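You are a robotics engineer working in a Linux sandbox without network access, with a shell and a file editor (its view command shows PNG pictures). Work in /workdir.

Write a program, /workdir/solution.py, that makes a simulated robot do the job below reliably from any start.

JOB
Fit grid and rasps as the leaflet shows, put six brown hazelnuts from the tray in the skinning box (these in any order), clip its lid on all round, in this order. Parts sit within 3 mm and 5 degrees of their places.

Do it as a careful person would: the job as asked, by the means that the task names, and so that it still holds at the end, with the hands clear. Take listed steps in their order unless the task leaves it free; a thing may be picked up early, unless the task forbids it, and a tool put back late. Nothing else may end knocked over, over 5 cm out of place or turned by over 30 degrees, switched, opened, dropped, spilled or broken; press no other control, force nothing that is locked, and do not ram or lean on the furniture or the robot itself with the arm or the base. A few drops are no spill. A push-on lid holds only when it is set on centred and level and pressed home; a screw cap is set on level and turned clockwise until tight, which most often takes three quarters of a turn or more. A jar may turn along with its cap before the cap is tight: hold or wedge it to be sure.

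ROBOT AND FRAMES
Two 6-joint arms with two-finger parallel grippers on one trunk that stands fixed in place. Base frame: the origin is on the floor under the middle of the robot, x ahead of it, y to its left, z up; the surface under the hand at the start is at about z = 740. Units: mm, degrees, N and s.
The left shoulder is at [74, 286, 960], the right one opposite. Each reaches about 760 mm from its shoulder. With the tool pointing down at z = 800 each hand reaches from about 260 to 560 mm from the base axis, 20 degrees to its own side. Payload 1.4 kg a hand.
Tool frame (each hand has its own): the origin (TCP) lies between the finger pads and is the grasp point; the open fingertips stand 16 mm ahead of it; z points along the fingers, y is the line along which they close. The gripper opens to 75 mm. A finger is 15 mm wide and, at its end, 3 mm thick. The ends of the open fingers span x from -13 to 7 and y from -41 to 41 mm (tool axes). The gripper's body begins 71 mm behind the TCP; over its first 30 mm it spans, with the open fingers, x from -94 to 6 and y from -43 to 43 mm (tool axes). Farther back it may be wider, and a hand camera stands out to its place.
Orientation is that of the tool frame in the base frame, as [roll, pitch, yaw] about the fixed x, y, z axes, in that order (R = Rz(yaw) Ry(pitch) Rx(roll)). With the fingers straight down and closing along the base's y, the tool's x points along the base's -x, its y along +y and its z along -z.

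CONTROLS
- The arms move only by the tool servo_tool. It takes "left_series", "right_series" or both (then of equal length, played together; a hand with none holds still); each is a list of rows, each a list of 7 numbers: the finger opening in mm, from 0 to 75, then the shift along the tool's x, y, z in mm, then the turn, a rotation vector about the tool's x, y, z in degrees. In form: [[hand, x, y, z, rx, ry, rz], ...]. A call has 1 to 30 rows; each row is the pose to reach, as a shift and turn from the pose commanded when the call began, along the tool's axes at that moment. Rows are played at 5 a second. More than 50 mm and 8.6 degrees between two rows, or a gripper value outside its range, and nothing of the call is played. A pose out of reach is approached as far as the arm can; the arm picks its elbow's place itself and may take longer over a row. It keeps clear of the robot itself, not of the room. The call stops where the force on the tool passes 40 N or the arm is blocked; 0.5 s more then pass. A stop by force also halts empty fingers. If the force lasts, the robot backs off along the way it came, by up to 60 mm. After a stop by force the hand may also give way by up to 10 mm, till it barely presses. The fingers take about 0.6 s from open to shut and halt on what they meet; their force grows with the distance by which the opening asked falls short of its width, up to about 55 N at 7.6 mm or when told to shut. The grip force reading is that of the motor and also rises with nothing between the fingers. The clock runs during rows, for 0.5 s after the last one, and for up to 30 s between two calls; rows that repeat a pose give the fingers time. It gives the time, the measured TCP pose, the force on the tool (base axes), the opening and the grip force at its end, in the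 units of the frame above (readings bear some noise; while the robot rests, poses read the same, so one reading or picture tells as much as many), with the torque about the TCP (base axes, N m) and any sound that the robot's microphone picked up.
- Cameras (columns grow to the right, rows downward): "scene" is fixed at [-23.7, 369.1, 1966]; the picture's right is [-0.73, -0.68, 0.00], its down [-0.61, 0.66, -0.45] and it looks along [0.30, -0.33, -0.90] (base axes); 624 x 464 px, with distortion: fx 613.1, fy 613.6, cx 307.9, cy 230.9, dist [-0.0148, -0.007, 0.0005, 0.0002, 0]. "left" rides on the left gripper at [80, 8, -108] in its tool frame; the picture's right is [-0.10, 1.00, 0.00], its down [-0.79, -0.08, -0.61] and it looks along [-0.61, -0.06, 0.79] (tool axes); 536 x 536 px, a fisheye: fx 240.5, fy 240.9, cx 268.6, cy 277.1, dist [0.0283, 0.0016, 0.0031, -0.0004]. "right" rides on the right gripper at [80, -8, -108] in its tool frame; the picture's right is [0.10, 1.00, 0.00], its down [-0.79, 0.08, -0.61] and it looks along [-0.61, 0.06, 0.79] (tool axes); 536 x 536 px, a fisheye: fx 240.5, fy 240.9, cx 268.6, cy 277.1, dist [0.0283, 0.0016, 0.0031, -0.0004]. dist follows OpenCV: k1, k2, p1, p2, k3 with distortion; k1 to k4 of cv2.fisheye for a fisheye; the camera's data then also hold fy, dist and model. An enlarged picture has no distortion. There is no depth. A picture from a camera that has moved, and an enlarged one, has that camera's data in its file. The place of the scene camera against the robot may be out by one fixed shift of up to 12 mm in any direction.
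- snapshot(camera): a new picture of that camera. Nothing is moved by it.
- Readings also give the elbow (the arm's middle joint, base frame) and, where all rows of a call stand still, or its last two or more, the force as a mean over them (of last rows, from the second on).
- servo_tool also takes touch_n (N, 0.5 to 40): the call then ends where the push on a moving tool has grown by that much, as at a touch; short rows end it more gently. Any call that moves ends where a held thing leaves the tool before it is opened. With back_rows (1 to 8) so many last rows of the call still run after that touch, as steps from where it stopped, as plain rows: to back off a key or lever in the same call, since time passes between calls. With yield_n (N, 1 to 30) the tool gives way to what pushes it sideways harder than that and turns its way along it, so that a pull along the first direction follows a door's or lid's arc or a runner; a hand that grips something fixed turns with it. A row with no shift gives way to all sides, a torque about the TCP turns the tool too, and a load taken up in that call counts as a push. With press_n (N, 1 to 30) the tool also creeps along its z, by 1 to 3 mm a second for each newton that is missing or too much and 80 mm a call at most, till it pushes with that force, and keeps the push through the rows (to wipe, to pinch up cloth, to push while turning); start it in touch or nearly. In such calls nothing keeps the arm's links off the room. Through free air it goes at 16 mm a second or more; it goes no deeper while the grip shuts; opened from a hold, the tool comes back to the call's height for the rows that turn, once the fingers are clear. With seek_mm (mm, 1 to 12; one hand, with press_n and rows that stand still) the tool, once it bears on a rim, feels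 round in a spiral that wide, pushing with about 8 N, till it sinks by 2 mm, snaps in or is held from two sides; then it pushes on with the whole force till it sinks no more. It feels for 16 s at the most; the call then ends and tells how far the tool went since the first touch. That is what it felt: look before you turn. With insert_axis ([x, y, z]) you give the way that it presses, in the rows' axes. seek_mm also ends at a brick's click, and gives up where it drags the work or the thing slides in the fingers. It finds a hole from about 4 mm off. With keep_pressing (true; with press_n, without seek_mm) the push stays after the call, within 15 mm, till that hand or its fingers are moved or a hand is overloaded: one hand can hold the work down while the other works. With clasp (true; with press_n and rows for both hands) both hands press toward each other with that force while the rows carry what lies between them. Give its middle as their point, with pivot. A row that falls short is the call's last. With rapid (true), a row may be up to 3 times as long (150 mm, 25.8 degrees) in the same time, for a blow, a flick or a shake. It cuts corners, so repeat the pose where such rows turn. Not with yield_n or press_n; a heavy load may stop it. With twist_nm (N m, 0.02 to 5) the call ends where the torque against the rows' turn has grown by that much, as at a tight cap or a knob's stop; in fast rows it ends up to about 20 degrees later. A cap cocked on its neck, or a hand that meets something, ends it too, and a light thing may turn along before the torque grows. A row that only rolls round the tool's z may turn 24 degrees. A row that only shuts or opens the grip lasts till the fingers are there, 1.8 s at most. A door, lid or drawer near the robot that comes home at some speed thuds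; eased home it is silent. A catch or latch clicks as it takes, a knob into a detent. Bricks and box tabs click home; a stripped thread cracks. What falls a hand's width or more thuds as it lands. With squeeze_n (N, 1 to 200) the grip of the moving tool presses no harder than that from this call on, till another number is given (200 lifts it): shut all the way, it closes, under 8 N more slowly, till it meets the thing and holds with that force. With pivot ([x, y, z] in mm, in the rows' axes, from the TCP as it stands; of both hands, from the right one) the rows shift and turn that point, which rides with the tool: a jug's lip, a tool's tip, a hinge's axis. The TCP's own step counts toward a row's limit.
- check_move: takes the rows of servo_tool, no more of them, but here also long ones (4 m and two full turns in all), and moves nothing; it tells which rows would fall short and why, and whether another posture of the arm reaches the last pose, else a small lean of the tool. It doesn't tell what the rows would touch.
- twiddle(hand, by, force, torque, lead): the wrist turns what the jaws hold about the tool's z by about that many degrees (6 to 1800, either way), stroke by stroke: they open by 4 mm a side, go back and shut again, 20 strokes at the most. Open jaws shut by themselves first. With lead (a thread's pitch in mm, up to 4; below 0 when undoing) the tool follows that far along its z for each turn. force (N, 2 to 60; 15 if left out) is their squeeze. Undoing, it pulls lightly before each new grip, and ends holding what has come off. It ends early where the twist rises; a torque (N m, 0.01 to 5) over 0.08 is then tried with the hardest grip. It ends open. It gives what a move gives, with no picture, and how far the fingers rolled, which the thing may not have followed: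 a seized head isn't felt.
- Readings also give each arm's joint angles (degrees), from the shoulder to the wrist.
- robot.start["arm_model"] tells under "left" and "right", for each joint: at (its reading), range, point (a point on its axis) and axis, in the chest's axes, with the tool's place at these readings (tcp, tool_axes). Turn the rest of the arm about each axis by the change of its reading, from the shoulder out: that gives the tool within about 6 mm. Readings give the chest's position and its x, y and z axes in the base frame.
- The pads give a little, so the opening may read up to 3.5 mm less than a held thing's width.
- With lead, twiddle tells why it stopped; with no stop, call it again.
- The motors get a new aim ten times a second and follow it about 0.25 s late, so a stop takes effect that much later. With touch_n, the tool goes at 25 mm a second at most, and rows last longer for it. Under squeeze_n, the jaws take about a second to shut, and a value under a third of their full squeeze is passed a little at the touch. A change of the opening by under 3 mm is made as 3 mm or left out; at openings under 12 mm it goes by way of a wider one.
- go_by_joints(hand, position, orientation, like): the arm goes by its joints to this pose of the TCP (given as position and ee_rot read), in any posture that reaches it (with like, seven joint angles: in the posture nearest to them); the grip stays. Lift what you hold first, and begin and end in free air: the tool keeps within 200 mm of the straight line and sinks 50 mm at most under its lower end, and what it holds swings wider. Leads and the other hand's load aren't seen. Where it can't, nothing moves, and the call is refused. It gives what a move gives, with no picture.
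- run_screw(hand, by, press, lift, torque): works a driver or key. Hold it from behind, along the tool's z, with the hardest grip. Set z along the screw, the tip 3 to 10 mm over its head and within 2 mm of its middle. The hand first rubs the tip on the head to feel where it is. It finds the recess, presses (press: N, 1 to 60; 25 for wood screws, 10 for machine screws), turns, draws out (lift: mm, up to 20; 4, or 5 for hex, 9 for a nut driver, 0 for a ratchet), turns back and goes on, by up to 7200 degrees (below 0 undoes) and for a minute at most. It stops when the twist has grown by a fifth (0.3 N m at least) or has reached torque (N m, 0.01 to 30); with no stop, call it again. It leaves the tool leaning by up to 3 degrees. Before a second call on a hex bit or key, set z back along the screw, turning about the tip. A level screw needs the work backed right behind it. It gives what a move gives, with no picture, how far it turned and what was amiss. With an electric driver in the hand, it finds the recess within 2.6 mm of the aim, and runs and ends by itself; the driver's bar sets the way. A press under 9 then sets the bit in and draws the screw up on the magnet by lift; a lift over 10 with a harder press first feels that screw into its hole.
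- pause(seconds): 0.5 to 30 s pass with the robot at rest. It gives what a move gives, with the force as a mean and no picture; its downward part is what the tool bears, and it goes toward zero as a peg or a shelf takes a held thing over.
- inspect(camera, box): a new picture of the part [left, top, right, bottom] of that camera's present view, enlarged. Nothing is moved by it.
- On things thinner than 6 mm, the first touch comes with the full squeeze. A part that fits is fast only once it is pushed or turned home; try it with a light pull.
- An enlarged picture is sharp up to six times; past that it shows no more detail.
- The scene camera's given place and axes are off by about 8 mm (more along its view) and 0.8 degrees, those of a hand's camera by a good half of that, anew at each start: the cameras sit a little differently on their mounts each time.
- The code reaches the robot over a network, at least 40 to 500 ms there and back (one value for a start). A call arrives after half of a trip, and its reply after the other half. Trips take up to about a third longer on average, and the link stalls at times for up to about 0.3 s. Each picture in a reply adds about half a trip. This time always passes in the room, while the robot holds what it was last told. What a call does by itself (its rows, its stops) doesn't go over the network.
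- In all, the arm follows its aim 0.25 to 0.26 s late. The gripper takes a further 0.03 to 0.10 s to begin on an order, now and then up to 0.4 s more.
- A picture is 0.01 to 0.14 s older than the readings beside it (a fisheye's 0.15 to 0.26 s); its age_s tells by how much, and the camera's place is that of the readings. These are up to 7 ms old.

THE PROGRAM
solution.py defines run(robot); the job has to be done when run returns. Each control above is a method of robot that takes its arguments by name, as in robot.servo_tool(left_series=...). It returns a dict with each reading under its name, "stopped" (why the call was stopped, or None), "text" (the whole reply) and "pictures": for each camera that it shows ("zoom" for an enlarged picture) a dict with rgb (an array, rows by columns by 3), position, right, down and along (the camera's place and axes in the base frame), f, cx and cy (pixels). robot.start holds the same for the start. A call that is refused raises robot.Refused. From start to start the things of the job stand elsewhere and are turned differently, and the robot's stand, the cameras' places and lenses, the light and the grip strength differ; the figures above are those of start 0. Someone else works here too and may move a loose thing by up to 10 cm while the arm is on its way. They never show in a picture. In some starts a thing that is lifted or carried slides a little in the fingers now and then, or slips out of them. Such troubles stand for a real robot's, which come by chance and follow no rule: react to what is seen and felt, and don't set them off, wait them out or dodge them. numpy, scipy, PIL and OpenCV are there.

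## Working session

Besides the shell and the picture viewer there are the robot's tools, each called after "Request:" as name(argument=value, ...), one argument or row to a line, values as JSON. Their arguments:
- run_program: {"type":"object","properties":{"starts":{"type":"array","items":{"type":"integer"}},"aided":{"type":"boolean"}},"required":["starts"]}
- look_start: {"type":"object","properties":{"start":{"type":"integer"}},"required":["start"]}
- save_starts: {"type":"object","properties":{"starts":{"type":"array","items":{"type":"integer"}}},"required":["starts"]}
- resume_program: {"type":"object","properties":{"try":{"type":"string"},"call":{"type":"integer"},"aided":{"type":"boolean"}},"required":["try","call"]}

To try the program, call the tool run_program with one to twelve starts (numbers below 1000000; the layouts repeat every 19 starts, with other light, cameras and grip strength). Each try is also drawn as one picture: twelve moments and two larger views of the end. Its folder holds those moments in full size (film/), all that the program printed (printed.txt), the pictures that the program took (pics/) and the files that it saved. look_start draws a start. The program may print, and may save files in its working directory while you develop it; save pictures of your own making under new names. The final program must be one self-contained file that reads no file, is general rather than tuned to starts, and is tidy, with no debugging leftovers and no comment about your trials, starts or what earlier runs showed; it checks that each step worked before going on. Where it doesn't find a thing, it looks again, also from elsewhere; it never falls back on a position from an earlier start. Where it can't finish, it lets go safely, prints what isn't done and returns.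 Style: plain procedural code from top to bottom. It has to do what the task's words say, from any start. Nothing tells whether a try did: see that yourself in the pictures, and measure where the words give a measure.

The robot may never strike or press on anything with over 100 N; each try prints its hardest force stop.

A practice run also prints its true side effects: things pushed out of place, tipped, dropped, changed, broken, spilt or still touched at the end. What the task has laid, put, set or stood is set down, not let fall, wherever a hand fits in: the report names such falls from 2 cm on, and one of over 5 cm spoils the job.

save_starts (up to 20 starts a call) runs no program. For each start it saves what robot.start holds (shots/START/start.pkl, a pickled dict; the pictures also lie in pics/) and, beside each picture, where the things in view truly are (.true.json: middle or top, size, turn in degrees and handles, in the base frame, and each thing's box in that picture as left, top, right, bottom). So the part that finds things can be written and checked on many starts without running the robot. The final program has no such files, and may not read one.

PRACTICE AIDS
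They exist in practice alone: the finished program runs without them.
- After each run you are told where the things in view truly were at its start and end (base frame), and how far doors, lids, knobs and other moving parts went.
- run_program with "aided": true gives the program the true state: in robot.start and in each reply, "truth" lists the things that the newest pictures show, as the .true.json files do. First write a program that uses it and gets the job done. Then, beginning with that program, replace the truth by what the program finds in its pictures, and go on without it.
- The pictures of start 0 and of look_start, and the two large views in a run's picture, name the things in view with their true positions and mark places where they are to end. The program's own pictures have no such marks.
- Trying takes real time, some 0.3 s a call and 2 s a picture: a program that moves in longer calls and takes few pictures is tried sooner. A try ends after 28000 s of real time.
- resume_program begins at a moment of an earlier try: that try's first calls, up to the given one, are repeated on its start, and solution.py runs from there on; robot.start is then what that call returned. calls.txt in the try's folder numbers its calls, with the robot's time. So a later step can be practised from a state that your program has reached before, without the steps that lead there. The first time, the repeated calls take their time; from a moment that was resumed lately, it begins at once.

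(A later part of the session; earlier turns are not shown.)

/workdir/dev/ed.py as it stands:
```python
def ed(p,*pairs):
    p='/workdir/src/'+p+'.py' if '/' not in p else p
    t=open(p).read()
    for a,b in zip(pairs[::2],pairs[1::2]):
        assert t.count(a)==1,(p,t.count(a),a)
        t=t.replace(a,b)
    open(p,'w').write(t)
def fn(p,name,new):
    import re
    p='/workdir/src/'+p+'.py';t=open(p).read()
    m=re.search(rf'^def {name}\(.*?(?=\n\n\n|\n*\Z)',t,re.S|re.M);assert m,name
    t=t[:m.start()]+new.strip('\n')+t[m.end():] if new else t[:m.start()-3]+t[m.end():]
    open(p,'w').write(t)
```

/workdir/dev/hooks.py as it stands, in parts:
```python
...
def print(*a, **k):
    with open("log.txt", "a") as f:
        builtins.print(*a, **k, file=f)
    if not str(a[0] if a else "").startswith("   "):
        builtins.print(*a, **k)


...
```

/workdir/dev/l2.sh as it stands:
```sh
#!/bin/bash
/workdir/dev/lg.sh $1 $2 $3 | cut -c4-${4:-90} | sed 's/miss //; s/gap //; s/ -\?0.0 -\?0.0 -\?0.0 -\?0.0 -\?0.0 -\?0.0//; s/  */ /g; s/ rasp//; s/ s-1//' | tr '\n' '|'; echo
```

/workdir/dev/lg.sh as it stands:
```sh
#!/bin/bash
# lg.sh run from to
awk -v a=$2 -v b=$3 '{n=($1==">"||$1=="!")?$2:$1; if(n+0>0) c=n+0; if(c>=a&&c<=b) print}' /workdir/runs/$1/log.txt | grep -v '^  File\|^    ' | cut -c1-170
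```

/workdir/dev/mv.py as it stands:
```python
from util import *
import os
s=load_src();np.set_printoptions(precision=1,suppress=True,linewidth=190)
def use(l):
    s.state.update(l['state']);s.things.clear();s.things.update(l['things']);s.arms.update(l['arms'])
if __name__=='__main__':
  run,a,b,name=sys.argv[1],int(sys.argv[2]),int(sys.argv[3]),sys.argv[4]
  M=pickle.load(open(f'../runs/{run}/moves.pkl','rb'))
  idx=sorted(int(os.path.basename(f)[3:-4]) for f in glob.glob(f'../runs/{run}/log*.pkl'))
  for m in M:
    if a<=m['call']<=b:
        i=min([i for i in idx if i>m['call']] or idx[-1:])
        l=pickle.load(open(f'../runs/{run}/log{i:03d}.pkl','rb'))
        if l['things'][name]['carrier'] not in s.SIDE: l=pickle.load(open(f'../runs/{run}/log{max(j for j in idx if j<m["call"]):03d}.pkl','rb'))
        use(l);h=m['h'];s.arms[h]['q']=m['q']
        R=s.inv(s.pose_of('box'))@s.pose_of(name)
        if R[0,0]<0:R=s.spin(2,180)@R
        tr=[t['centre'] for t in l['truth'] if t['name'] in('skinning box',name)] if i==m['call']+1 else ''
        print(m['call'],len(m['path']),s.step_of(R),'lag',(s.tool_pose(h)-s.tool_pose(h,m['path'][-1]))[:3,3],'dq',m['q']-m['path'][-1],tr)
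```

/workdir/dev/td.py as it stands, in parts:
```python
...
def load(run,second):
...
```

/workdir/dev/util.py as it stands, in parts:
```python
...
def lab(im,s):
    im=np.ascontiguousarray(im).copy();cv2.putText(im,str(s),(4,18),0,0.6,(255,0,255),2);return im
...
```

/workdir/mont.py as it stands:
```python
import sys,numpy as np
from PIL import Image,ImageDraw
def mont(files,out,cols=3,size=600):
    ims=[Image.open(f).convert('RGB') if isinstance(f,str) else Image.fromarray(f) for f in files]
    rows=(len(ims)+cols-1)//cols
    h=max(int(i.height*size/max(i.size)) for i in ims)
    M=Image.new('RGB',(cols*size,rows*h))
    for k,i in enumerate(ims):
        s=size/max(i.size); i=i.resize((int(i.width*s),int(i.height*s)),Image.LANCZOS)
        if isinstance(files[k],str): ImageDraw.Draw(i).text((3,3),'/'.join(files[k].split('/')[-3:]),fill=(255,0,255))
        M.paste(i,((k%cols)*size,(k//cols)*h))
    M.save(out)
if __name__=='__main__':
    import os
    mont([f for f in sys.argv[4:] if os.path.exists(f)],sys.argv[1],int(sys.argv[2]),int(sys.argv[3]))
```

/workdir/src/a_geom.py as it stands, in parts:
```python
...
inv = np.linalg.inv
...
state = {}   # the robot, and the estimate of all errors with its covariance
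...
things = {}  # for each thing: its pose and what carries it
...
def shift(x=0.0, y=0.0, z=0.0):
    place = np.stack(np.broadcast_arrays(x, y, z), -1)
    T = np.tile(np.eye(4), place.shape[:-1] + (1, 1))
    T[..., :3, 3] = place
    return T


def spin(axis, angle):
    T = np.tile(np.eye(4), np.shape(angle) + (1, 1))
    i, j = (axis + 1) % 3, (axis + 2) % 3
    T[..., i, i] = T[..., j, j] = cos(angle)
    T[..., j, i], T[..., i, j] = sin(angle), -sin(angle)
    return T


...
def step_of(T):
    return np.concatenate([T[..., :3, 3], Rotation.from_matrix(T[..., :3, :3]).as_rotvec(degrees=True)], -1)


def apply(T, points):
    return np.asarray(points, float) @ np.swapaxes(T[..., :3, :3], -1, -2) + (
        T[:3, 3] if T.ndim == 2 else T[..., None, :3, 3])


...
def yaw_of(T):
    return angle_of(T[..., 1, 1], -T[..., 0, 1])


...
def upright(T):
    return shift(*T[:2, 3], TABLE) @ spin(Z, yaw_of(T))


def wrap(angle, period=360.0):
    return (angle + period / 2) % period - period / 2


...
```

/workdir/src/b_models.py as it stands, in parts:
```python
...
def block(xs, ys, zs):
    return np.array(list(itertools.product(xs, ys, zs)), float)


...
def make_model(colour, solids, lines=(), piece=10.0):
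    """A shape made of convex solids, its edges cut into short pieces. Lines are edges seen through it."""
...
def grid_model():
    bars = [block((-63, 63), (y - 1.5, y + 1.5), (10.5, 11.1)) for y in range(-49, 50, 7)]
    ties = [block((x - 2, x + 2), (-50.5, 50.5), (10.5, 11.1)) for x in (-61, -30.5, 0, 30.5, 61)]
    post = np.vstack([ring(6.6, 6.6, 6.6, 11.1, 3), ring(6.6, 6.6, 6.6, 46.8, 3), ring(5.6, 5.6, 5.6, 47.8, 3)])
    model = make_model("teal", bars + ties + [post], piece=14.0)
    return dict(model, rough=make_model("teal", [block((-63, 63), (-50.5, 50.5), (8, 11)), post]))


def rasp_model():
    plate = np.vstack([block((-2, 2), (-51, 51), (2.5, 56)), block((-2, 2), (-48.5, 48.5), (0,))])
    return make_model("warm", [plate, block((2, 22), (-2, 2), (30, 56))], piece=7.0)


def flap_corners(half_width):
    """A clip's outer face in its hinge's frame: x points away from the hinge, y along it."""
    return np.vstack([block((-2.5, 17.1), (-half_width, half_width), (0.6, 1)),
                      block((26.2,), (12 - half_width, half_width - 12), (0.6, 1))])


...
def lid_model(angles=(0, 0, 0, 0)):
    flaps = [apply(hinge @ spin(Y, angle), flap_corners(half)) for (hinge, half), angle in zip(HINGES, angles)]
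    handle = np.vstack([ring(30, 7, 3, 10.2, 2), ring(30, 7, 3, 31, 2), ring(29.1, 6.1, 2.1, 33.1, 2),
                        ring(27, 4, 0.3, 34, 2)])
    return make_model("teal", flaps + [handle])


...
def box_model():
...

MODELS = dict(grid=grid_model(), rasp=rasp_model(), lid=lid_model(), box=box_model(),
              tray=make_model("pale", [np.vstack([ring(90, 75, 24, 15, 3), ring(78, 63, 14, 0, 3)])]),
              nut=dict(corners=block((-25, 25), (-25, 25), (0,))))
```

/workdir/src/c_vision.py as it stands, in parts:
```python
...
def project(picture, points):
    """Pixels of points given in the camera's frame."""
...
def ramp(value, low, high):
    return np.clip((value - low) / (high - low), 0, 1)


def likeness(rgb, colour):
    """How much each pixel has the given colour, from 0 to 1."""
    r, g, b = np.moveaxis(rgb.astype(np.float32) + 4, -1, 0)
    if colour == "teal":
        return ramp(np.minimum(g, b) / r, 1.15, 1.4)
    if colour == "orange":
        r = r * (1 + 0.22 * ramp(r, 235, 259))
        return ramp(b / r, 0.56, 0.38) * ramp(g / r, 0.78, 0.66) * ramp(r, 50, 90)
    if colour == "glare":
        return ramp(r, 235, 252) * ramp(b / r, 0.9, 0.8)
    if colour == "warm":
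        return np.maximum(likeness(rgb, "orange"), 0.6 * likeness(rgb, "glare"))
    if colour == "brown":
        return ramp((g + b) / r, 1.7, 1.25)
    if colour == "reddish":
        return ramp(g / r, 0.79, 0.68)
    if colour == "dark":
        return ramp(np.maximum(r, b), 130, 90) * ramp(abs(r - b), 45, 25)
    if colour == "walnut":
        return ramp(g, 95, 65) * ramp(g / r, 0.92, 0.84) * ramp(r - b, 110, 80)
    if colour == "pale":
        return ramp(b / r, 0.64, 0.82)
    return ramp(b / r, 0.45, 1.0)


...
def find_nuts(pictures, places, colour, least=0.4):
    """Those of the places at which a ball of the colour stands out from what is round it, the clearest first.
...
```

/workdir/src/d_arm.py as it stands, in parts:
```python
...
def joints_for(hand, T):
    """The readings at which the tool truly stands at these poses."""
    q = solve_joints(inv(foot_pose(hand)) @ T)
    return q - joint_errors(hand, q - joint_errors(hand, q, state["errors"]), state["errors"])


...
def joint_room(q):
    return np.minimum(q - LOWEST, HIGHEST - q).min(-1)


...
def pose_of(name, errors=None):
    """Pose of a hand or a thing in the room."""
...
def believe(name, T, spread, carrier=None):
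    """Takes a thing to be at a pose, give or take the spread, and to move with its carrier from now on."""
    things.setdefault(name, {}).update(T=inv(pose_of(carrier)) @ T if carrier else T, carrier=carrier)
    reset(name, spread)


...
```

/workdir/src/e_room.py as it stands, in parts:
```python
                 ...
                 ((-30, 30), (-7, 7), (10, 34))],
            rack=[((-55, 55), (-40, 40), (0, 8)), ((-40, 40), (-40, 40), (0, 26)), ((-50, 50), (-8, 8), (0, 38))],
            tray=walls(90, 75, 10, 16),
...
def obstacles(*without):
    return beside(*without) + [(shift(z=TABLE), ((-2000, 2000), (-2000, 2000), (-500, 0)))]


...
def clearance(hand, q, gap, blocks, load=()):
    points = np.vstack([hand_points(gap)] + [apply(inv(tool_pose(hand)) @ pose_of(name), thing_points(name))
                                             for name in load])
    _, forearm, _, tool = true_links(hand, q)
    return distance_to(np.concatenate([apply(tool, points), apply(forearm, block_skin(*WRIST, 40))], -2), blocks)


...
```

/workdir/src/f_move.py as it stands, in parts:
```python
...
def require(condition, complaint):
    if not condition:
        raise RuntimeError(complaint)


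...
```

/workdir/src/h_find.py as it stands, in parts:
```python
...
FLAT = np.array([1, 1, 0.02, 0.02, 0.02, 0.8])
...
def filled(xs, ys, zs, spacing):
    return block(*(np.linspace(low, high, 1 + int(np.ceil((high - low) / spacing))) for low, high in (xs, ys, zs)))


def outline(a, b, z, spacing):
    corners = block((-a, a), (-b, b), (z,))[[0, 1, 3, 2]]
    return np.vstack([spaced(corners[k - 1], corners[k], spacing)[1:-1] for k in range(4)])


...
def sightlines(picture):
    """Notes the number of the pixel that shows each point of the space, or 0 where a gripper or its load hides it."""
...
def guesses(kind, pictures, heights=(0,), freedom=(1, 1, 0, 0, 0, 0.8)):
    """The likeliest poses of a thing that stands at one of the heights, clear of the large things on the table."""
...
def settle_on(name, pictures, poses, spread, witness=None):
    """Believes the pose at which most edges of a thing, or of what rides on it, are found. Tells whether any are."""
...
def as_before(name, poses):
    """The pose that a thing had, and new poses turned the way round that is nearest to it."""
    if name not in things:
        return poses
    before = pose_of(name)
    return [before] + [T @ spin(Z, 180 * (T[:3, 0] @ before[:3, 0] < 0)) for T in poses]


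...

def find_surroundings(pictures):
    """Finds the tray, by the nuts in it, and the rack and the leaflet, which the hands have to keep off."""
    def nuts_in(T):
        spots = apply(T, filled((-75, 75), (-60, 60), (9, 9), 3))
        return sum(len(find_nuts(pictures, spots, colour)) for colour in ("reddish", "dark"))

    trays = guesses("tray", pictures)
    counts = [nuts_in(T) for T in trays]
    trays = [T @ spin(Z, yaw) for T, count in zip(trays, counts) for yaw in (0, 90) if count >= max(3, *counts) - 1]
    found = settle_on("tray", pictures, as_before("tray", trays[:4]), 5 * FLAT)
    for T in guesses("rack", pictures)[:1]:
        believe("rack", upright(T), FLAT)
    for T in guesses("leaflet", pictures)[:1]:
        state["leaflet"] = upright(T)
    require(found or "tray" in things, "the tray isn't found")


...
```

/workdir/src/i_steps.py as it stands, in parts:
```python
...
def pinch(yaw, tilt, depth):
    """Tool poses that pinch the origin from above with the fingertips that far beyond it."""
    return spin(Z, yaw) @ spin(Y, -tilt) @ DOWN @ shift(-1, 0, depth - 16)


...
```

```bash
cd /workdir/dev; cat > q2.py <<'E'
from mv import *
globals().update({k:v for k,v in s.__dict__.items() if k[0]!="_"})
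name='first rasp'
for run,n in (('028_start79',119),('027_start41',95)):
    l=pickle.load(open(f'../runs/{run}/ck_{n:03d}.pkl','rb'));use(l)
    print(run,step_of(state['leaflet']).round(),step_of(pose_of('rack')).round())
    for along,t in ((-36,20),(-36,25),(-36,35),(-28,30),(-28,40),(-20,40)):
        P=pose_of(name)@STOOD_UP@shift(0,along,51)@pinch(90,t,0)
        q=joints_for('right',np.array([P,P@shift(z=-50),shift(z=90)@P,shift(z=45)@P]))
        bl=obstacles(name)
        d=[clearance('right',q[0],67,[b]).round() for b in bl]
        print(along,t,q[0].round(),joint_room(q).round(),q[2].round(),[(i,float(x)) for i,x in enumerate(d) if x<10],len(bl))
E
python3 q2.py; python3 - <<'E'
import pickle
s=pickle.load(open('/workdir/shots/3/start.pkl','rb'))
print([(j['range']) for j in s['arm_model']['right']['joints']] if 'joints' in s['arm_model']['right'] else s['arm_model']['right'].keys())
E
```

```text
028_start79 [680. -95. 740.   0.   0.   1.] [ 592. -262.  740.    0.    0.    0.]
-36 20 [-2. 53. 79. 22. -2. 31.] [55. 59. 47. 52.] [-2. 45. 71. 37. -2. 31.] [(20, 6.0), (21, -0.0), (25, 7.0)] 26
-36 25 [-3. 50. 86. 14.  1. 32.] [60. 68. 55. 60.] [-3. 41. 79. 29.  1. 32.] [(20, 6.0), (21, 1.0), (25, 7.0)] 26
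-36 35 [-5. 46. 98. -2.  8. 33.] [64. 59. 69. 68.] [-5. 35. 93. 13.  8. 34.] [(20, 7.0), (21, 2.0), (25, 6.0)] 26
-28 30 [-4. 48. 90.  7.  4. 32.] [62. 67. 60. 64.] [-4. 39. 84. 22.  4. 33.] [(20, 4.0), (21, -2.0), (25, 6.0)] 26
-28 40 [ -6.  46. 101.  -9.  12.  33.] [64. 55. 68. 65.] [-6. 34. 97.  7. 12. 33.] [(20, 4.0), (21, -1.0), (25, 6.0)] 26
-20 40 [-6. 47. 99. -8. 11. 33.] [63. 57. 70. 67.] [-6. 36. 95.  7. 11. 33.] [(20, 3.0), (21, -3.0), (25, 6.0)] 26
027_start41 [ 676. -102.  740.    0.    0.   -1.] [ 577. -255.  740.    0.    0.  -89.]
-36 20 [  13.   92.   14.   85.  -55. -182.] [-67. -56. -67. -67.] [  13.   82.   14.   94.  -55. -182.] [(3, 1.0), (20, -4.0), (21, -13.0), (22, -7.0), (23, 6.0), (24, 6.0), (25, -13.0)] 26
-36 25 [ 14.  92.  14.  93. -54. 170.] [-55. -50. -56. -56.] [ 14.  83.  14. 102. -54. 171.] [(20, -4.0), (21, -13.0), (22, -8.0), (23, -0.0), (24, 5.0), (25, -12.0)] 26
-36 35 [ 14.  93.  14. 108. -52. 158.] [-43. -39. -43. -43.] [ 14.  85.  14. 116. -52. 158.] [(20, -4.0), (21, -13.0), (22, 5.0), (23, 1.0), (24, 3.0), (25, -8.0)] 26
-28 30 [ 13.  93.  14. 101. -53. 164.] [-49. -44. -49. -49.] [ 13.  84.  14. 110. -53. 164.] [(20, -4.0), (21, -13.0), (22, -8.0), (23, -1.0), (24, 5.0), (25, -11.0)] 26
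-28 40 [ 13.  94.  14. 114. -50. 153.] [-38. -34. -38. -38.] [ 13.  86.  14. 123. -50. 153.] [(20, 2.0), (21, -3.0), (23, -2.0), (24, 9.0), (25, -6.0)] 26
-20 40 [ 13.  94.  14. 114. -50. 153.] [-38. -34. -38. -38.] [ 13.  86.  14. 122. -50. 153.] [(20, 2.0), (21, -3.0), (22, 9.0), (23, -1.0), (25, -6.0)] 26
dict_keys(['at', 'range', 'point', 'axis', 'slides', 'tcp', 'tool_axes'])
```

```bash
cd /workdir/dev; cat > q2.py <<'E'
from mv import *
globals().update({k:v for k,v in s.__dict__.items() if k[0]!="_"})
ims=[]
for run,ns in (('028_start79',range(57,67)),('028_start55',range(57,66))):
  for n in ns:
    f=f'../runs/{run}/log{n:03d}.pkl'
    if not os.path.exists(f):continue
    l=pickle.load(open(f,'rb'));use(l);p=l['pic'];im=p['rgb'].copy()
    t=[t for t in l['truth'] if 'rack' in t['name']]
    if not t: continue
    c=project(p,apply(inv(p['pose']),pose_of('rack')[:3,3]));k=2.4
    im=cv2.warpAffine(im,np.array([[k,0,165-k*c[0]],[0,k,165-k*c[1]]]),(330,330),flags=cv2.INTER_CUBIC)
    for u in project(p,apply(inv(p['pose'])@pose_of('rack'),outline(55,40,8,8))):cv2.circle(im,tuple(((u-c)*k+165).astype(int)),1,(0,255,0),-1)
    ims.append(lab(im,n))
  print(run,t[0],step_of(pose_of('rack')).round())
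cv2.imwrite('../v/a.png',np.vstack([np.hstack(ims[:4]),np.hstack(ims[-4:])])[:,:,::-1])
E
rm -f ../v/*; python3 q2.py
```

```text
028_start79 {'name': 'plate rack', 'centre': [585.0, -245.0, 759.0], 'size': [110.0, 80.0, 38.0], 'yaw': -90.0, 'tilt': 0, 'foot_top_z': [740.0, 778.0]} [ 581. -244.  740.    0.    0.  -81.]
028_start55 {'name': 'plate rack', 'centre': [586.0, -226.0, 759.0], 'size': [110.0, 80.0, 38.0], 'yaw': -85.0, 'tilt': 0, 'foot_top_z': [740.0, 778.0]} [ 584. -220.  740.    0.    0.  101.]
```

View /workdir/v/a.png

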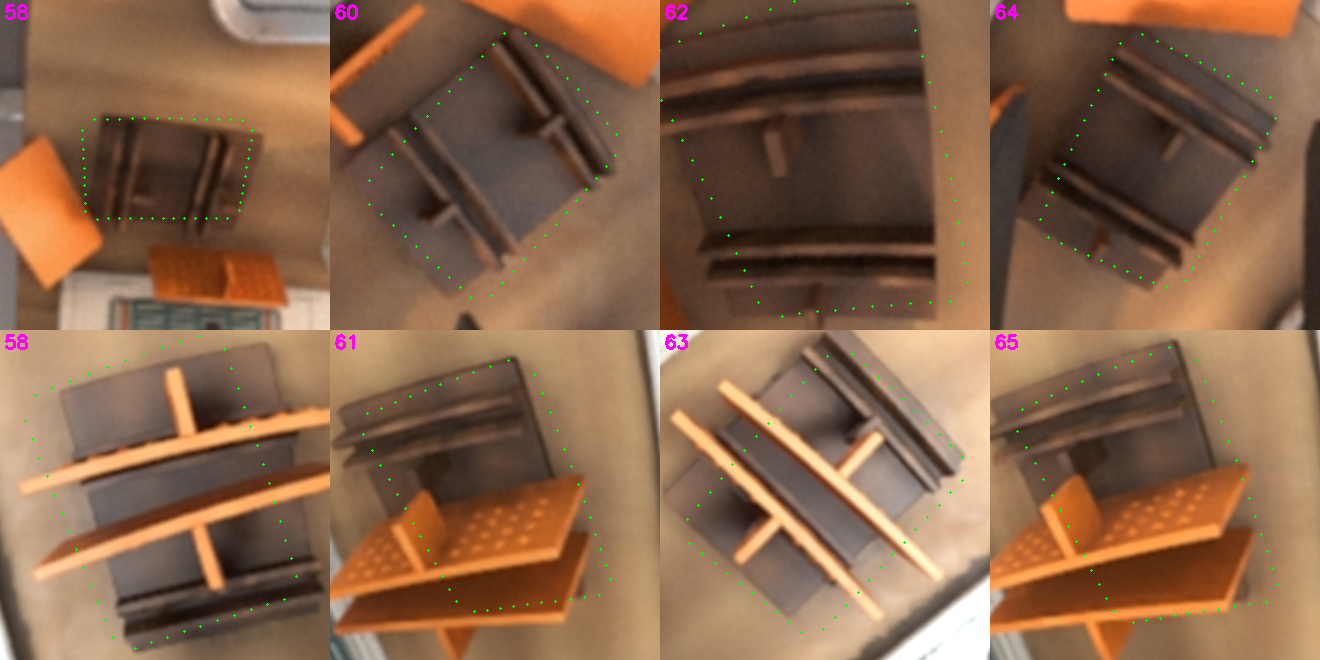

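```bash
cd /workdir/dev; cat td7.py; cat trk.py | head -40
```

```text
from td import *
import re
for run in sys.argv[1:]:
    marks=[(int(m[1]),m[2]) for m in re.finditer(r'>> (\d+) (\w+)',open(f'../runs/{run}/log.txt').read())]
    k=[i for i,m in enumerate(marks) if m[1]=='survey'][1];a,b=marks[k][0],marks[k+1][0]
    _,seen=load(run,0)
    L=[pickle.load(open(f,'rb')) for f in sorted(glob.glob(f'../runs/{run}/log*.pkl')) if a<int(f[-7:-4])<=b]
    use(L[-1]);t0=time.time()
    P=[s.sightlines(dict(l['pic'],float=l['pic']['rgb'].astype(np.float32))) for l in L]
    more=P[6:];s.view=lambda *a:0;s.take_picture=lambda h:more.pop(0)
    try:s.find_rasps(P[:6])
    except RuntimeError as e:print(e)
    print(run,len(P),'%.0fs'%(time.time()-t0),' | '.join(err('rasp',s.pose_of(n),seen) for n in s.RASPS),flush=True)
from mv import *
import cv2
ims=[]
for run,c in (('018_start3',220),('018_start3',222),('018_start3',172)):
    l=pickle.load(open(f'../runs/{run}/log{c:03d}.pkl','rb'));use(l);p=l['pic'];t=[t for t in l['truth'] if t['name']=='plate rack'][0]
    T=s.inv(p['pose'])@s.shift(*t['centre'][:2],740)@s.spin(2,t['yaw']);print(s.step_of(s.pose_of('rack')),t['centre'],t['yaw'])
    T=s.inv(p['pose'])@s.pose_of('rack')
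    im=cv2.resize(p['rgb'],None,fx=4,fy=4,interpolation=cv2.INTER_CUBIC);U=[]
    for sides in eval(sys.argv[1]):
        u=(s.project(p,s.apply(T,s.block(*sides)))*4+1.5).astype(int);U.append(u)
        for a in range(8):
            for b in (1,2,4):
                if a<a^b: cv2.line(im,tuple(map(int,u[a])),tuple(map(int,u[a^b])),(0,255,0),1)
    U=np.vstack(U);m=(U.max(0)+U.min(0))//2;r=int((U.max(0)-U.min(0)).max()*.6)
    ims.append(cv2.resize(cv2.getRectSubPix(im,(2*r,2*r),tuple(map(float,m))),(420,420),interpolation=cv2.INTER_AREA))
cv2.imwrite('../v/a.jpg',(255*(np.hstack(ims)[:,:,::-1]/255)**.6))
```

```bash
cd /workdir/dev; python3 - <<'E'
from ed import *
ed('b_models','''              nut=dict(corners''','''              rack=make_model("dim", [block((-55, 55), (-40, 40), (0, 8)), block((-48, -32), (-40, 40), (8, 26)),
                                      block((12, 28), (-40, 40), (8, 26))]),
              nut=dict(corners''')
ed('c_vision','''    if colour == "pale":''','''    if colour == "dim":
        return ramp(g, 110, 50)
    if colour == "pale":''')
E
cat > td8.py <<'E'
from td import *
import re
for run in sys.argv[2:]:
    marks=[(int(m[1]),m[2]) for m in re.finditer(r'>> (\d+) (\w+)',open(f'../runs/{run}/log.txt').read())]
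    k=[i for i,m in enumerate(marks) if m[1]=='survey'][1];a,b=marks[k][0],marks[k+1][0]
    L=[pickle.load(open(f,'rb')) for f in sorted(glob.glob(f'../runs/{run}/log*.pkl')) if a<int(f[-7:-4])<=b]
    use(L[-1]);t0=time.time()
    t=[t for l in L for t in l['truth'] if 'rack' in t['name']][0];tb=[t for l in L for t in l['truth'] if t['name']=='tray'][0]
    off=np.array(tb['centre'][:2])-s.pose_of('tray')[:2,3]
    def e(T):return (T[:2,3]+off-t['centre'][:2]).round(),s.wrap(s.yaw_of(T)-t['yaw']).round()
    P=[s.sightlines(dict(l['pic'],float=l['pic']['rgb'].astype(np.float32))) for l in L]
    G=s.guesses('rack',P[:6])[:1]
    print(run[4:],*e(G[0]),end=' | ')
    for col in sys.argv[1].split(','):
        s.MODELS['rack']['colour']=col
        ok=s.settle_on('rack',P,[s.upright(G[0])@s.spin(2,y) for y in (0,90,180,270)],10*s.FLAT)
        print(ok,*e(s.pose_of('rack')),end=' | ')
    print('%.0fs'%(time.time()-t0),flush=True)
E
python3 td8.py dim,walnut 028_start{51,49,50,54,55,60,79} 027_start{38,41,44,47,48,53,56}
```

```text
start51 [-4.  4.] -8.0 | True [-0.  0.] 180.0 | True [-0.  0.] 180.0 | 5s
start49 [-3.  2.] 178.0 | True [1. 3.] 179.0 | True [1. 0.] 180.0 | 5s
start50 [-8. -9.] 20.0 | True [3. 3.] 180.0 | True [2. 2.] 180.0 | 6s
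start54 [-4. -2.] 9.0 | True [4. 1.] -179.0 | True [4. 1.] -179.0 | 5s
start55 [-6.  4.] -174.0 | True [1. 3.] -180.0 | False [1. 3.] -180.0 | 5s
start60 [-0. -3.] -1.0 | True [ 3. -1.] -180.0 | True [ 3. -2.] -180.0 | 6s
start79 [-1. -3.] -171.0 | True [2. 3.] -179.0 | True [2. 3.] -179.0 | 6s
start38 [  2. -16.] 87.0 | True [ 2. -0.] -180.0 | True [ 2. -0.] -180.0 | 5s
start41 [-1. -8.] -180.0 | True [ 3. -2.] 180.0 | True [ 3. -2.] 180.0 | 5s
start44 [ -5. -55.] 90.0 | True [  3. -27.] -0.0 | True [  3. -28.] -0.0 | 4s
start47 [-5.  7.] 175.0 | True [0. 2.] -179.0 | True [0. 2.] -179.0 | 4s
start48 [-3.  2.] 4.0 | True [2. 4.] -179.0 | True [2. 4.] -179.0 | 3s
start53 [-2. -4.] 4.0 | True [1. 2.] -179.0 | True [1. 2.] -179.0 | 4s
start56 [-4. -4.] 1.0 | True [ 4. -2.] 180.0 | True [ 3. -1.] 180.0 | 4s
```

```bash
cd /workdir/dev; python3 - <<'E'
from ed import *
ed('c_vision','''    if colour == "dim":
        return ramp(g, 110, 50)
''','')
ed('b_models','''              rack=make_model("dim", [block((-55, 55), (-40, 40), (0, 8)), block((-48, -32), (-40, 40), (8, 26)),
                                      block((12, 28), (-40, 40), (8, 26))]),
''','','MODELS = dict(grid=grid_model(), rasp=rasp_model(), lid=lid_model(), box=box_model(),','MODELS = dict(grid=grid_model(), rasp=rasp_model(), rack=rack_model(), lid=lid_model(), box=box_model(),',
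'def flap_corners(','''def rack_model():
    rails = [block((x - 8, x + 8), (-40, 40), (8, 26)) for x in (-40, 20)]
    return make_model("walnut", [block((-55, 55), (-40, 40), (0, 8))] + rails)


def flap_corners(''')
ed('e_room','((-40, 40), (-40, 40), (0, 26)), ((-50, 50), (-8, 8), (0, 38))]','((-47, 28), (-40, 40), (0, 26)), ((-35, 48), (-5, 5), (0, 38))]')
fn('h_find','find_surroundings','''
def find_tray(pictures):
    """Tells the tray from other pale things by the nuts in it."""
    def nuts_in(T):
        spots = apply(T, filled((-75, 75), (-60, 60), (9, 9), 3))
        return sum(len(find_nuts(pictures, spots, colour)) for colour in ("reddish", "dark"))

    trays = guesses("tray", pictures)
    counts = [nuts_in(T) for T in trays]
    trays = [T @ spin(Z, yaw) for T, count in zip(trays, counts) for yaw in (0, 90) if count >= max(3, *counts) - 1]
    settle_on("tray", pictures, as_before("tray", trays[:4]), 5 * FLAT)
    require("tray" in things, "the tray isn't found")


def find_surroundings(pictures):
    """Finds the rack and the leaflet, which the hands have to keep off."""
    racks = [upright(T) @ spin(Z, yaw) for T in guesses("rack", pictures)[:3] for yaw in (0, 90, 180, 270)]
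    before = [pose_of("rack")] if "rack" in things else []
    if not settle_on("rack", pictures, before + racks, 10 * FLAT) and racks:
        believe("rack", racks[0], FLAT)
    for T in guesses("leaflet", pictures)[:1]:
        state["leaflet"] = upright(T)
''')
ed('h_find','''    find_surroundings(pictures)
    if held''','''    find_tray(pictures)
    find_surroundings(pictures)
    if held''')
t=open('td8.py').read()
t=t[:t.index("    G=s.guesses")]+"    del s.things['rack'];s.find_surroundings(P[:6]);print(run[9:],*e(s.pose_of('rack')),'%.0fs'%(time.time()-t0),end=' | ',flush=True)\n"
open('td8.py','w').write(t)
E
python3 td8.py x 028_start{51,49,50,54,55,60,79} 027_start{38,41,44,47,48,53,56}; echo; ./l2.sh 028_start79 66 100 64; ./l2.sh 028_start54 68 126 64
```

```text
51 [ 1. -0.] 180.0 5s | 49 [1. 1.] 180.0 3s | 50 [ 3. -1.] 179.0 5s | 54 [1. 2.] -180.0 3s | 55 [2. 0.] 1.0 3s | 60 [ 5. -1.] 180.0 3s | 79 [4. 1.] -180.0 3s | 38 [ 1. -2.] -180.0 5s | 41 [ 6. -2.] 179.0 3s | 44 [  1. -23.] 0.0 3s | 47 [1. 2.] -178.0 3s | 48 [3. 2.] -180.0 3s | 53 [4. 1.] -179.0 5s | 56 [ 3. -2.] 180.0 3s | 
found lid [522. 206. 740. 0. -0. 62.]; grid [412. 14. 74|>> 66 fit_part grid|>> 66 slide_box|68 r grid: ok 0.94/357 s2 -1.3 0.7 0.1 0.3 -0.1 0.3|> 69 r -0.2 1.0 0.6 34.3|70 r grid: ok 0.92/348 s1 -0.2 0.9 0.0 0.1 -0.1 0.1|> 71 r 1.1 0.6 0.9 34.3|> 72 r -0.3 -0.7 0.7 34.3|> 74 r -0.2 -0.8 -1.8 11.7 [ -62. -157.3 18.2]|75 r grid: NO 0.57/111|75 r grid: NO 0.56/103|75 r grid: NO 0.56/101|75 r grid: NO 0.56/102|!! 75 RuntimeError("the grid isn't seen in the fingers") ['fi|back: the grid isn't seen in the fingers|> 76 l 0.0 0.0 0.0 74.5|> 78 r -0.8 -0.5 -2.0 11.7 [ -61.6 -158.2 102.7]|>> 78 survey|found lid [522. 206. 740. 0. -0. 62.]; grid [ 459. -344. |>> 92 fit_part grid|94 r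 grid: ok 0.95/347 s0 -0.9 0.3 0.3 0.1 0.5 0.1|94 r grid: ok 0.95/347 s0 -0.9 0.3 0.4 0.1 0.5 0.1|94 r grid: ok 0.95/347 s0 -0.9 0.3 0.4 0.1 0.5 0.1|94 r grid: ok 0.95/347 s0 -0.9 0.3 0.4 0.1 0.5 0.1|95 r box: ok 0.81/90 s2 1.4 1.7 0.2 0.1 0.2 -0.2|> 96 r -1.3 0.1 -0.7 11.7 [-0.5 -1.5 88.3]|> 97 r -0.3 -0.8 -5.9 11.7 [ 0.9 -0.9 72. ]|98 r grid: ok 0.94/345 s0 -0.0 -0.1 0.0 -0.1 -0.0 0.0|98 r grid: ok 0.93/343 s0 -0.1 -0.1 0.0 -0.1 -0.0 0.0|98 r grid: ok 0.93/343 s0 -0.1 -0.1 0.0 -0.1 -0.0 0.0|98 r grid: ok 0.93/343 s0 -0.1 -0.1 0.0 -0.1 -0.0 0.0|99 r box: ok 0.75/84 s1 1.0 0.8 -0.1 0.1 -0.0 -0.1|> 100 r -0.5 0.5 -0.3 11.7 [-0.4 -0.6 66.7]|
found lid [422. 337. 740. 0. -0. -52.]; grid [ 277. 74. |>> 68 fit_part grid|>> 68 slide_box|70 l grid: ok 1.00/228 s5 -0.7 0.9 1.9 0.1 0.0 -0.0|> 71 l -0.2 -0.5 -0.3 34.0|72 l grid: ok 1.00/215 s1 -0.4 0.4 0.3 0.0 0.0 0.1|> 73 l 0.2 0.1 0.3 34.0|> 75 l 1.0 -1.0 0.1 11.5 [-14.4 154.8 20. ]|76 l grid: ok 1.00/179 s1 -0.6 0.0 0.5 0.1 -0.1 0.1|76 l grid: ok 1.00/179 s0 -0.7 0.0 0.5 0.1 -0.1 0.1|76 l grid: ok 1.00/179 s0 -0.7 0.0 0.6 0.1 -0.1 0.1|76 l grid: ok 1.00/179 s0 -0.7 0.0 0.6 0.1 -0.1 0.1|78 l grid: ok 1.00/166 s0 -0.1 -0.0 0.1 -0.1 0.0 -0.0|78 l grid: ok 1.00/164 s0 -0.1 -0.0 0.2 -0.1 0.0 -0.0|78 l grid: ok 1.00/164 s0 -0.1 -0.0 0.2 -0.1 0.0 -0.0|78 l grid: ok 1.00/166 s0 -0.1 -0.0 0.2 -0.1 0.0 -0.0|79 l box: ok 0.74/27 s1 1.3 -0.3 -0.2 0.0 -0.2 -0.3|> 80 l -0.9 -0.0 0.2 11.5 [-0.2 1. 89.2]|> 81 l -0.8 -0.4 -0.5 11.5 [-0.4 0.9 77.5]|82 l grid: ok 1.00/170 s0|82 l grid: ok 1.00/168 s0 0.0 0.0 0.0 -0.1 -0.1 -0.0|82 l grid: ok 1.00/170 s0 0.0 0.0 0.0 -0.1 -0.0 -0.0|82 l grid: ok 1.00/170 s0 0.0 0.0 0.0 -0.1 -0.1 -0.0|83 l box: ok 0.70/26 s17 0.1 1.8 -2.8 0.3 -0.2 -0.2|> 84 l 0.2 -0.4 0.7 11.5 [-0.6 -0.2 67.7]|85 l grid: ok 1.00/170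 s0|85 l grid: ok 1.00/170 s0 0.1 0.0 -0.0 -0.1 -0.1 -0.0|85 l grid: ok 1.00/172 s0 0.0 0.0 -0.0 -0.0 -0.1 0.0|85 l grid: ok 1.00/172 s0 0.0 0.0 -0.0 -0.0 -0.1 0.0|86 l box: ok 0.65/28 s16 0.1 0.3 -2.2 0.1 -0.1 -0.1|> 87 l 0.2 -0.7 11.4 11.5 [-0.9 -0.5 68.4]|> 88 l -0.5 -0.3 0.3 11.5 [-0.4 0.5 78.3]|89 l grid: ok 1.00/170 s0 0.0 0.0 -0.0 -0.0 -0.1 -0.0|89 l grid: ok 1.00/168 s0 0.1 0.0 -0.0 -0.0 -0.1 -0.0|89 l grid: ok 1.00/168 s0 0.1 0.0 -0.0 -0.0 -0.1 -0.0|89 l grid: ok 1.00/168 s0 0.1 0.0 -0.0 -0.0 -0.1 -0.0|90 l box: ok 0.73/30 s14 -0.8 1.3 -1.9 0.2 0.1 0.2|> 91 l 0.3 -0.0 3.4 11.5 [-0. -0.2 70.4]|92 l grid: ok 1.00/166 s0|92 l grid: ok 1.00/164 s0 0.0 0.0 0.1 -0.0 -0.0 0.0|92 l grid: ok 1.00/172 s0 0.0 0.0 0.1 -0.0 -0.1 0.0|92 l grid: ok 1.00/164 s0 0.0 0.0 0.1 -0.0 -0.1 -0.0|93 l box: NO 0.62/24|93 l box: ok 0.64/24 s3 0.3 0.3 -0.7 0.1 -0.1 -0.3|> 94 l 0.3 -0.4 12.5 11.5 [-0.5 -0.7 69.5]|> 95 l 1.2 -0.1 0.1 11.5 [ 0.9 -0.4 78.1]|96 l grid: ok 1.00/168 s0 0.1 0.0 -0.0 0.0 -0.1 -0.0|96 l grid: ok 1.00/168 s0 0.1 0.0 -0.1 0.0 -0.1 -0.0|96 l grid: ok 1.00/172 s0 0.1 0.0 -0.0 0.1 -0.1 -0.0|96 l grid: ok 1.00/172 s0 0.1 0.0 -0.0 0.0 -0.1 -0.0|97 l box: NO 0.65/19|97 l box: NO 0.64/19|> 98 l -1.2 0.7 3.1 11.5 [ 1.6 2.2 70.1]|99 l grid: ok 1.00/170 s0 0.0 0.0 -0.0 0.0 -0.1 -0.0|99 l grid: ok 1.00/172 s0 0.0 0.0 0.0 -0.0 -0.1 -0.0|99 l grid: ok 1.00/172 s0 0.0 0.0 -0.0 0.0 -0.1 -0.0|99 l grid: ok 1.00/172 s0 0.1 0.0 0.0 0.0 -0.1 -0.0|100 l box: ok 0.64/25 s6 -0.1 2.7 -1.0 0.3 -0.1 -0.2|> 101 l 0.2 0.1 12.3 11.5 [ 0.8 0.2 69.3]|> 102 l -0.1 1.7 0.7 11.5 [ 0.6 -1. 78.7]|103 l grid: ok 1.00/168 s0 0.1 0.0 -0.0 0.0 -0.1 -0.0|103 l grid: ok 1.00/166 s0 0.1 0.0 -0.0 0.0 -0.1 -0.0|103 l grid: ok 0.99/164 s0 0.1 0.0 -0.0 0.0 -0.1 -0.0|103 l grid: ok 0.99/162 s0 0.1 0.0 -0.0 0.1 -0.2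 -0.0|104 l box: ok 0.71/26 s11 -0.1 -0.2 -1.5 0.0 -0.0 0.1|> 105 l -0.5 0.9 4.5 11.5 [ 0. -0.4 71.5]|> 106 l 0.6 0.3 -3.4 11.5 [ 1.6 -1.4 85.7]|107 l grid: ok 1.00/154 s0 0.1 -0.0 0.0 -0.0 -0.2 -0.0|107 l grid: ok 1.00/157 s0 0.1 -0.0 0.1 -0.0 -0.3 -0.1|107 l grid: ok 1.00/161 s0 0.1 -0.0 0.1 -0.0 -0.3 -0.1|107 l grid: ok 1.00/154 s0 0.1 -0.0 0.1 -0.0 -0.3 -0.1|108 l box: ok 0.72/22 s1 0.4 0.1 0.2 -0.0 -0.1 0.1|> 109 l -0.7 -0.3 -1.6 11.5 [ 0.8 -0.2 76.4]|110 l grid: ok 1.00/162 s0 0.0 -0.0 0.0 -0.0 -0.1 -0.0|110 l grid: ok 1.00/166 s0 0.0 -0.0 0.0 -0.0 -0.1 -0.0|110 l grid: ok 1.00/164 s0 0.0 -0.0 0.0 -0.0 -0.1 -0.0|110 l grid: ok 1.00/166 s0 0.0 -0.0 0.0 -0.0 -0.1 -0.0|111 l box: ok 0.66/24 s5 -0.3 1.8 -0.7 0.2 0.0 -0.2|> 112 l -0.3 -0.7 3.9 11.5 [ 0. -0.9 70.9]|113 l grid: ok 1.00/170 s0 0.1 -0.0 0.0 -0.0 -0.1 -0.0|113 l grid: ok 1.00/164 s0 0.1 -0.0 0.0 -0.0 -0.1 -0.0|113 l grid: ok 1.00/161 s0 0.1 -0.0 0.0 -0.0 -0.1 -0.0|113 l grid: ok 1.00/162 s0 0.1 -0.0 0.0 -0.0 -0.1 -0.0|114 l box: NO 0.58/19|114 l box: ok 0.66/25 s4 -1.0 -0.4 -0.8 0.1 0.1 -0.6|> 115 l -0.2 -0.0 13.2 11.5 [ 0.7 -1.2 70.2]|> 116 l -2.0 -0.7 -0.4 11.5 [-1.8 3.1 77.6]|117 l grid: ok 0.99/166 s0 0.0 0.0 -0.0 0.0 -0.1 -0.0|117 l grid: ok 0.99/166 s0 0.1 0.0 -0.1 0.0 -0.1 -0.0|117 l grid: ok 0.99/164 s0 0.1 0.0 -0.1 0.0 -0.1 -0.0|117 l grid: ok 0.99/164 s0 0.1 0.0 -0.1 0.0 -0.1 -0.0|118 l box: NO 0.55/12|118 l box: NO 0.55/13|> 119 l 0.1 0.0 -0.8 11.5 [-1.1 1. 77.2]|> 120 l 0.1 -0.6 4.1 11.5 [-1.7 0.8 71.1]|> 121 l -0.0 -0.0 -1.9 11.5 [ 2.1 0.3 87.1]|122 l grid: ok 0.99/168 s0 0.1 0.0 -0.0 0.0 -0.1 0.0|122 l grid: ok 0.99/167 s0 0.1 0.0 -0.0 0.1 -0.0 -0.0|122 l grid: ok 0.99/169 s0 0.1 0.0 -0.0 0.1 -0.1 0.0|122 l grid: ok 0.99/169 s0 0.1 0.0 -0.0 0.1 -0.0 0.0|123 l box: NO 0.59/14|123 l box: NO 0.61/14|!!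 123 RuntimeError("the box isn't where it was") ['fit_part'|back: the box isn't where it was|> 124 l -0.3 -0.2 -0.4 11.5 [ 1.8 0.5 105.4]|> 125 r 0.2 -0.0 -0.1 74.5|>> 126 survey|
```

```bash
cd /workdir; rm -f v/*; python3 mont.py v/a.png 3 430 runs/028_start54/o{079,086,100,143}.jpg runs/028_start79/o{075,095}.jpg; cd dev; cat > tbx.py <<'E'
from mv import *
run,a,b,name=sys.argv[1],int(sys.argv[2]),int(sys.argv[3]),sys.argv[4]
for f in sorted(glob.glob(f'../runs/{run}/log*.pkl')):
    if a<=int(f[-7:-4])<=b:
        l=pickle.load(open(f,'rb'));use(l)
        tb=[t for t in l['truth'] if t['name']=='skinning box'];tg=[t for t in l['truth'] if t['name']==name]
        if tb and tg:
            B=s.shift(*tb[0]['centre'][:2],740)@s.spin(2,tb[0]['yaw'])
            if B[:3,0]@s.pose_of('box')[:3,0]<0:B=B@s.spin(2,180)
            print(l['calls'],'true',s.apply(s.inv(B),tg[0]['centre']),s.wrap(tg[0]['yaw']-tb[0]['yaw'],180),tg[0]['tilt'],'bel',s.apply(s.inv(s.pose_of('box'))@s.pose_of(name),(0,0,24)),s.wrap(s.yaw_of(s.pose_of(name))-s.yaw_of(s.pose_of('box')),180).round(1),tb[0]['centre'],tb[0]['tilt'])
E
python3 tbx.py 028_start54 78 102 grid | awk 'NR%2==1'; ./l2.sh 028_start54 139 160 64 | sed 's/[0-9]* . grid: [^|]*|//g'
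```

```text
78 true [ -4.   58.2 113. ] -5.0 0 bel [ -1.6   1.3 114.7] -0.5 [502.0, 83.0, 775.0] 0
82 true [-1.  58.1 99. ] -5.0 0 bel [ -0.4   0.8 101.5] -0.1 [502.0, 83.0, 775.0] 0
85 true [-1.  58.1 87. ] -4.0 0 bel [-0.5 -0.2 91.7] 0.0 [502.0, 83.0, 775.0] 0
89 true [ 0. 58. 96.] -4.0 0 bel [ -0.4   0.5 102.3] 0.1 [502.0, 83.0, 775.0] 0
92 true [ 0. 58. 87.] -4.0 1 bel [-0.  -0.3 94.4] -0.1 [502.0, 83.0, 775.0] 0
96 true [ 0. 58. 94.] -5.0 0 bel [  0.9  -0.3 102.1] -0.1 [502.0, 83.0, 775.0] 0
99 true [ 2.1 61.  87. ] -5.0 1 bel [ 1.6  2.2 94.1] -0.0 [502.0, 83.0, 775.0] 0
found lid [421. 337. 740. 0. -0. -52.]; grid [330. 200. 94|>> 139 fit_part grid|143 l box: ok 0.94/53 s13 -2.2 0.6 1.9 -0.1 0.8 0.3|> 144 l -0.0 0.6 -3.1 11.5 [ 0.6 0.2 85.9]|> 145 l 1.0 -0.5 1.5 11.5 [-0.7 -1. 79.5]|147 l box: ok 0.96/69 s24 -0.4 -2.3 2.9 -0.4 0.5 -0.0|> 148 l 0.8 -0.5 2.7 11.5 [-0.6 -0.9 69.7]|150 l box: ok 0.97/101 s14 0.1 -1.4 1.7 -0.2 0.3 -0.0|> 151 l -0.3 -0.5 -0.1 11.5 [-0.4 0.4 56.9]|153 l box: ok 0.91/129 s18 -0.1 -0.5 1.7 -0.2 -0.1 0.3|> 154 l 0.1 0.5 -0.0 11.5 [ 0.5 0. 45. ]|156 l box: ok 0.92/132 s7 -0.4 -1.0 1.2 -0.2 0.0 0.0|> 157 l 0.2 -0.4 -1.6 11.5 [-0.4 -0.3 23.4]|159 l box: ok 0.83/94 s21 0.1 -0.6 1.3 -0.2 -0.3 0.1|> 160 l 0.9 -0.9 3.6 11.5 [-1.1 -1.2 7.6]|
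```

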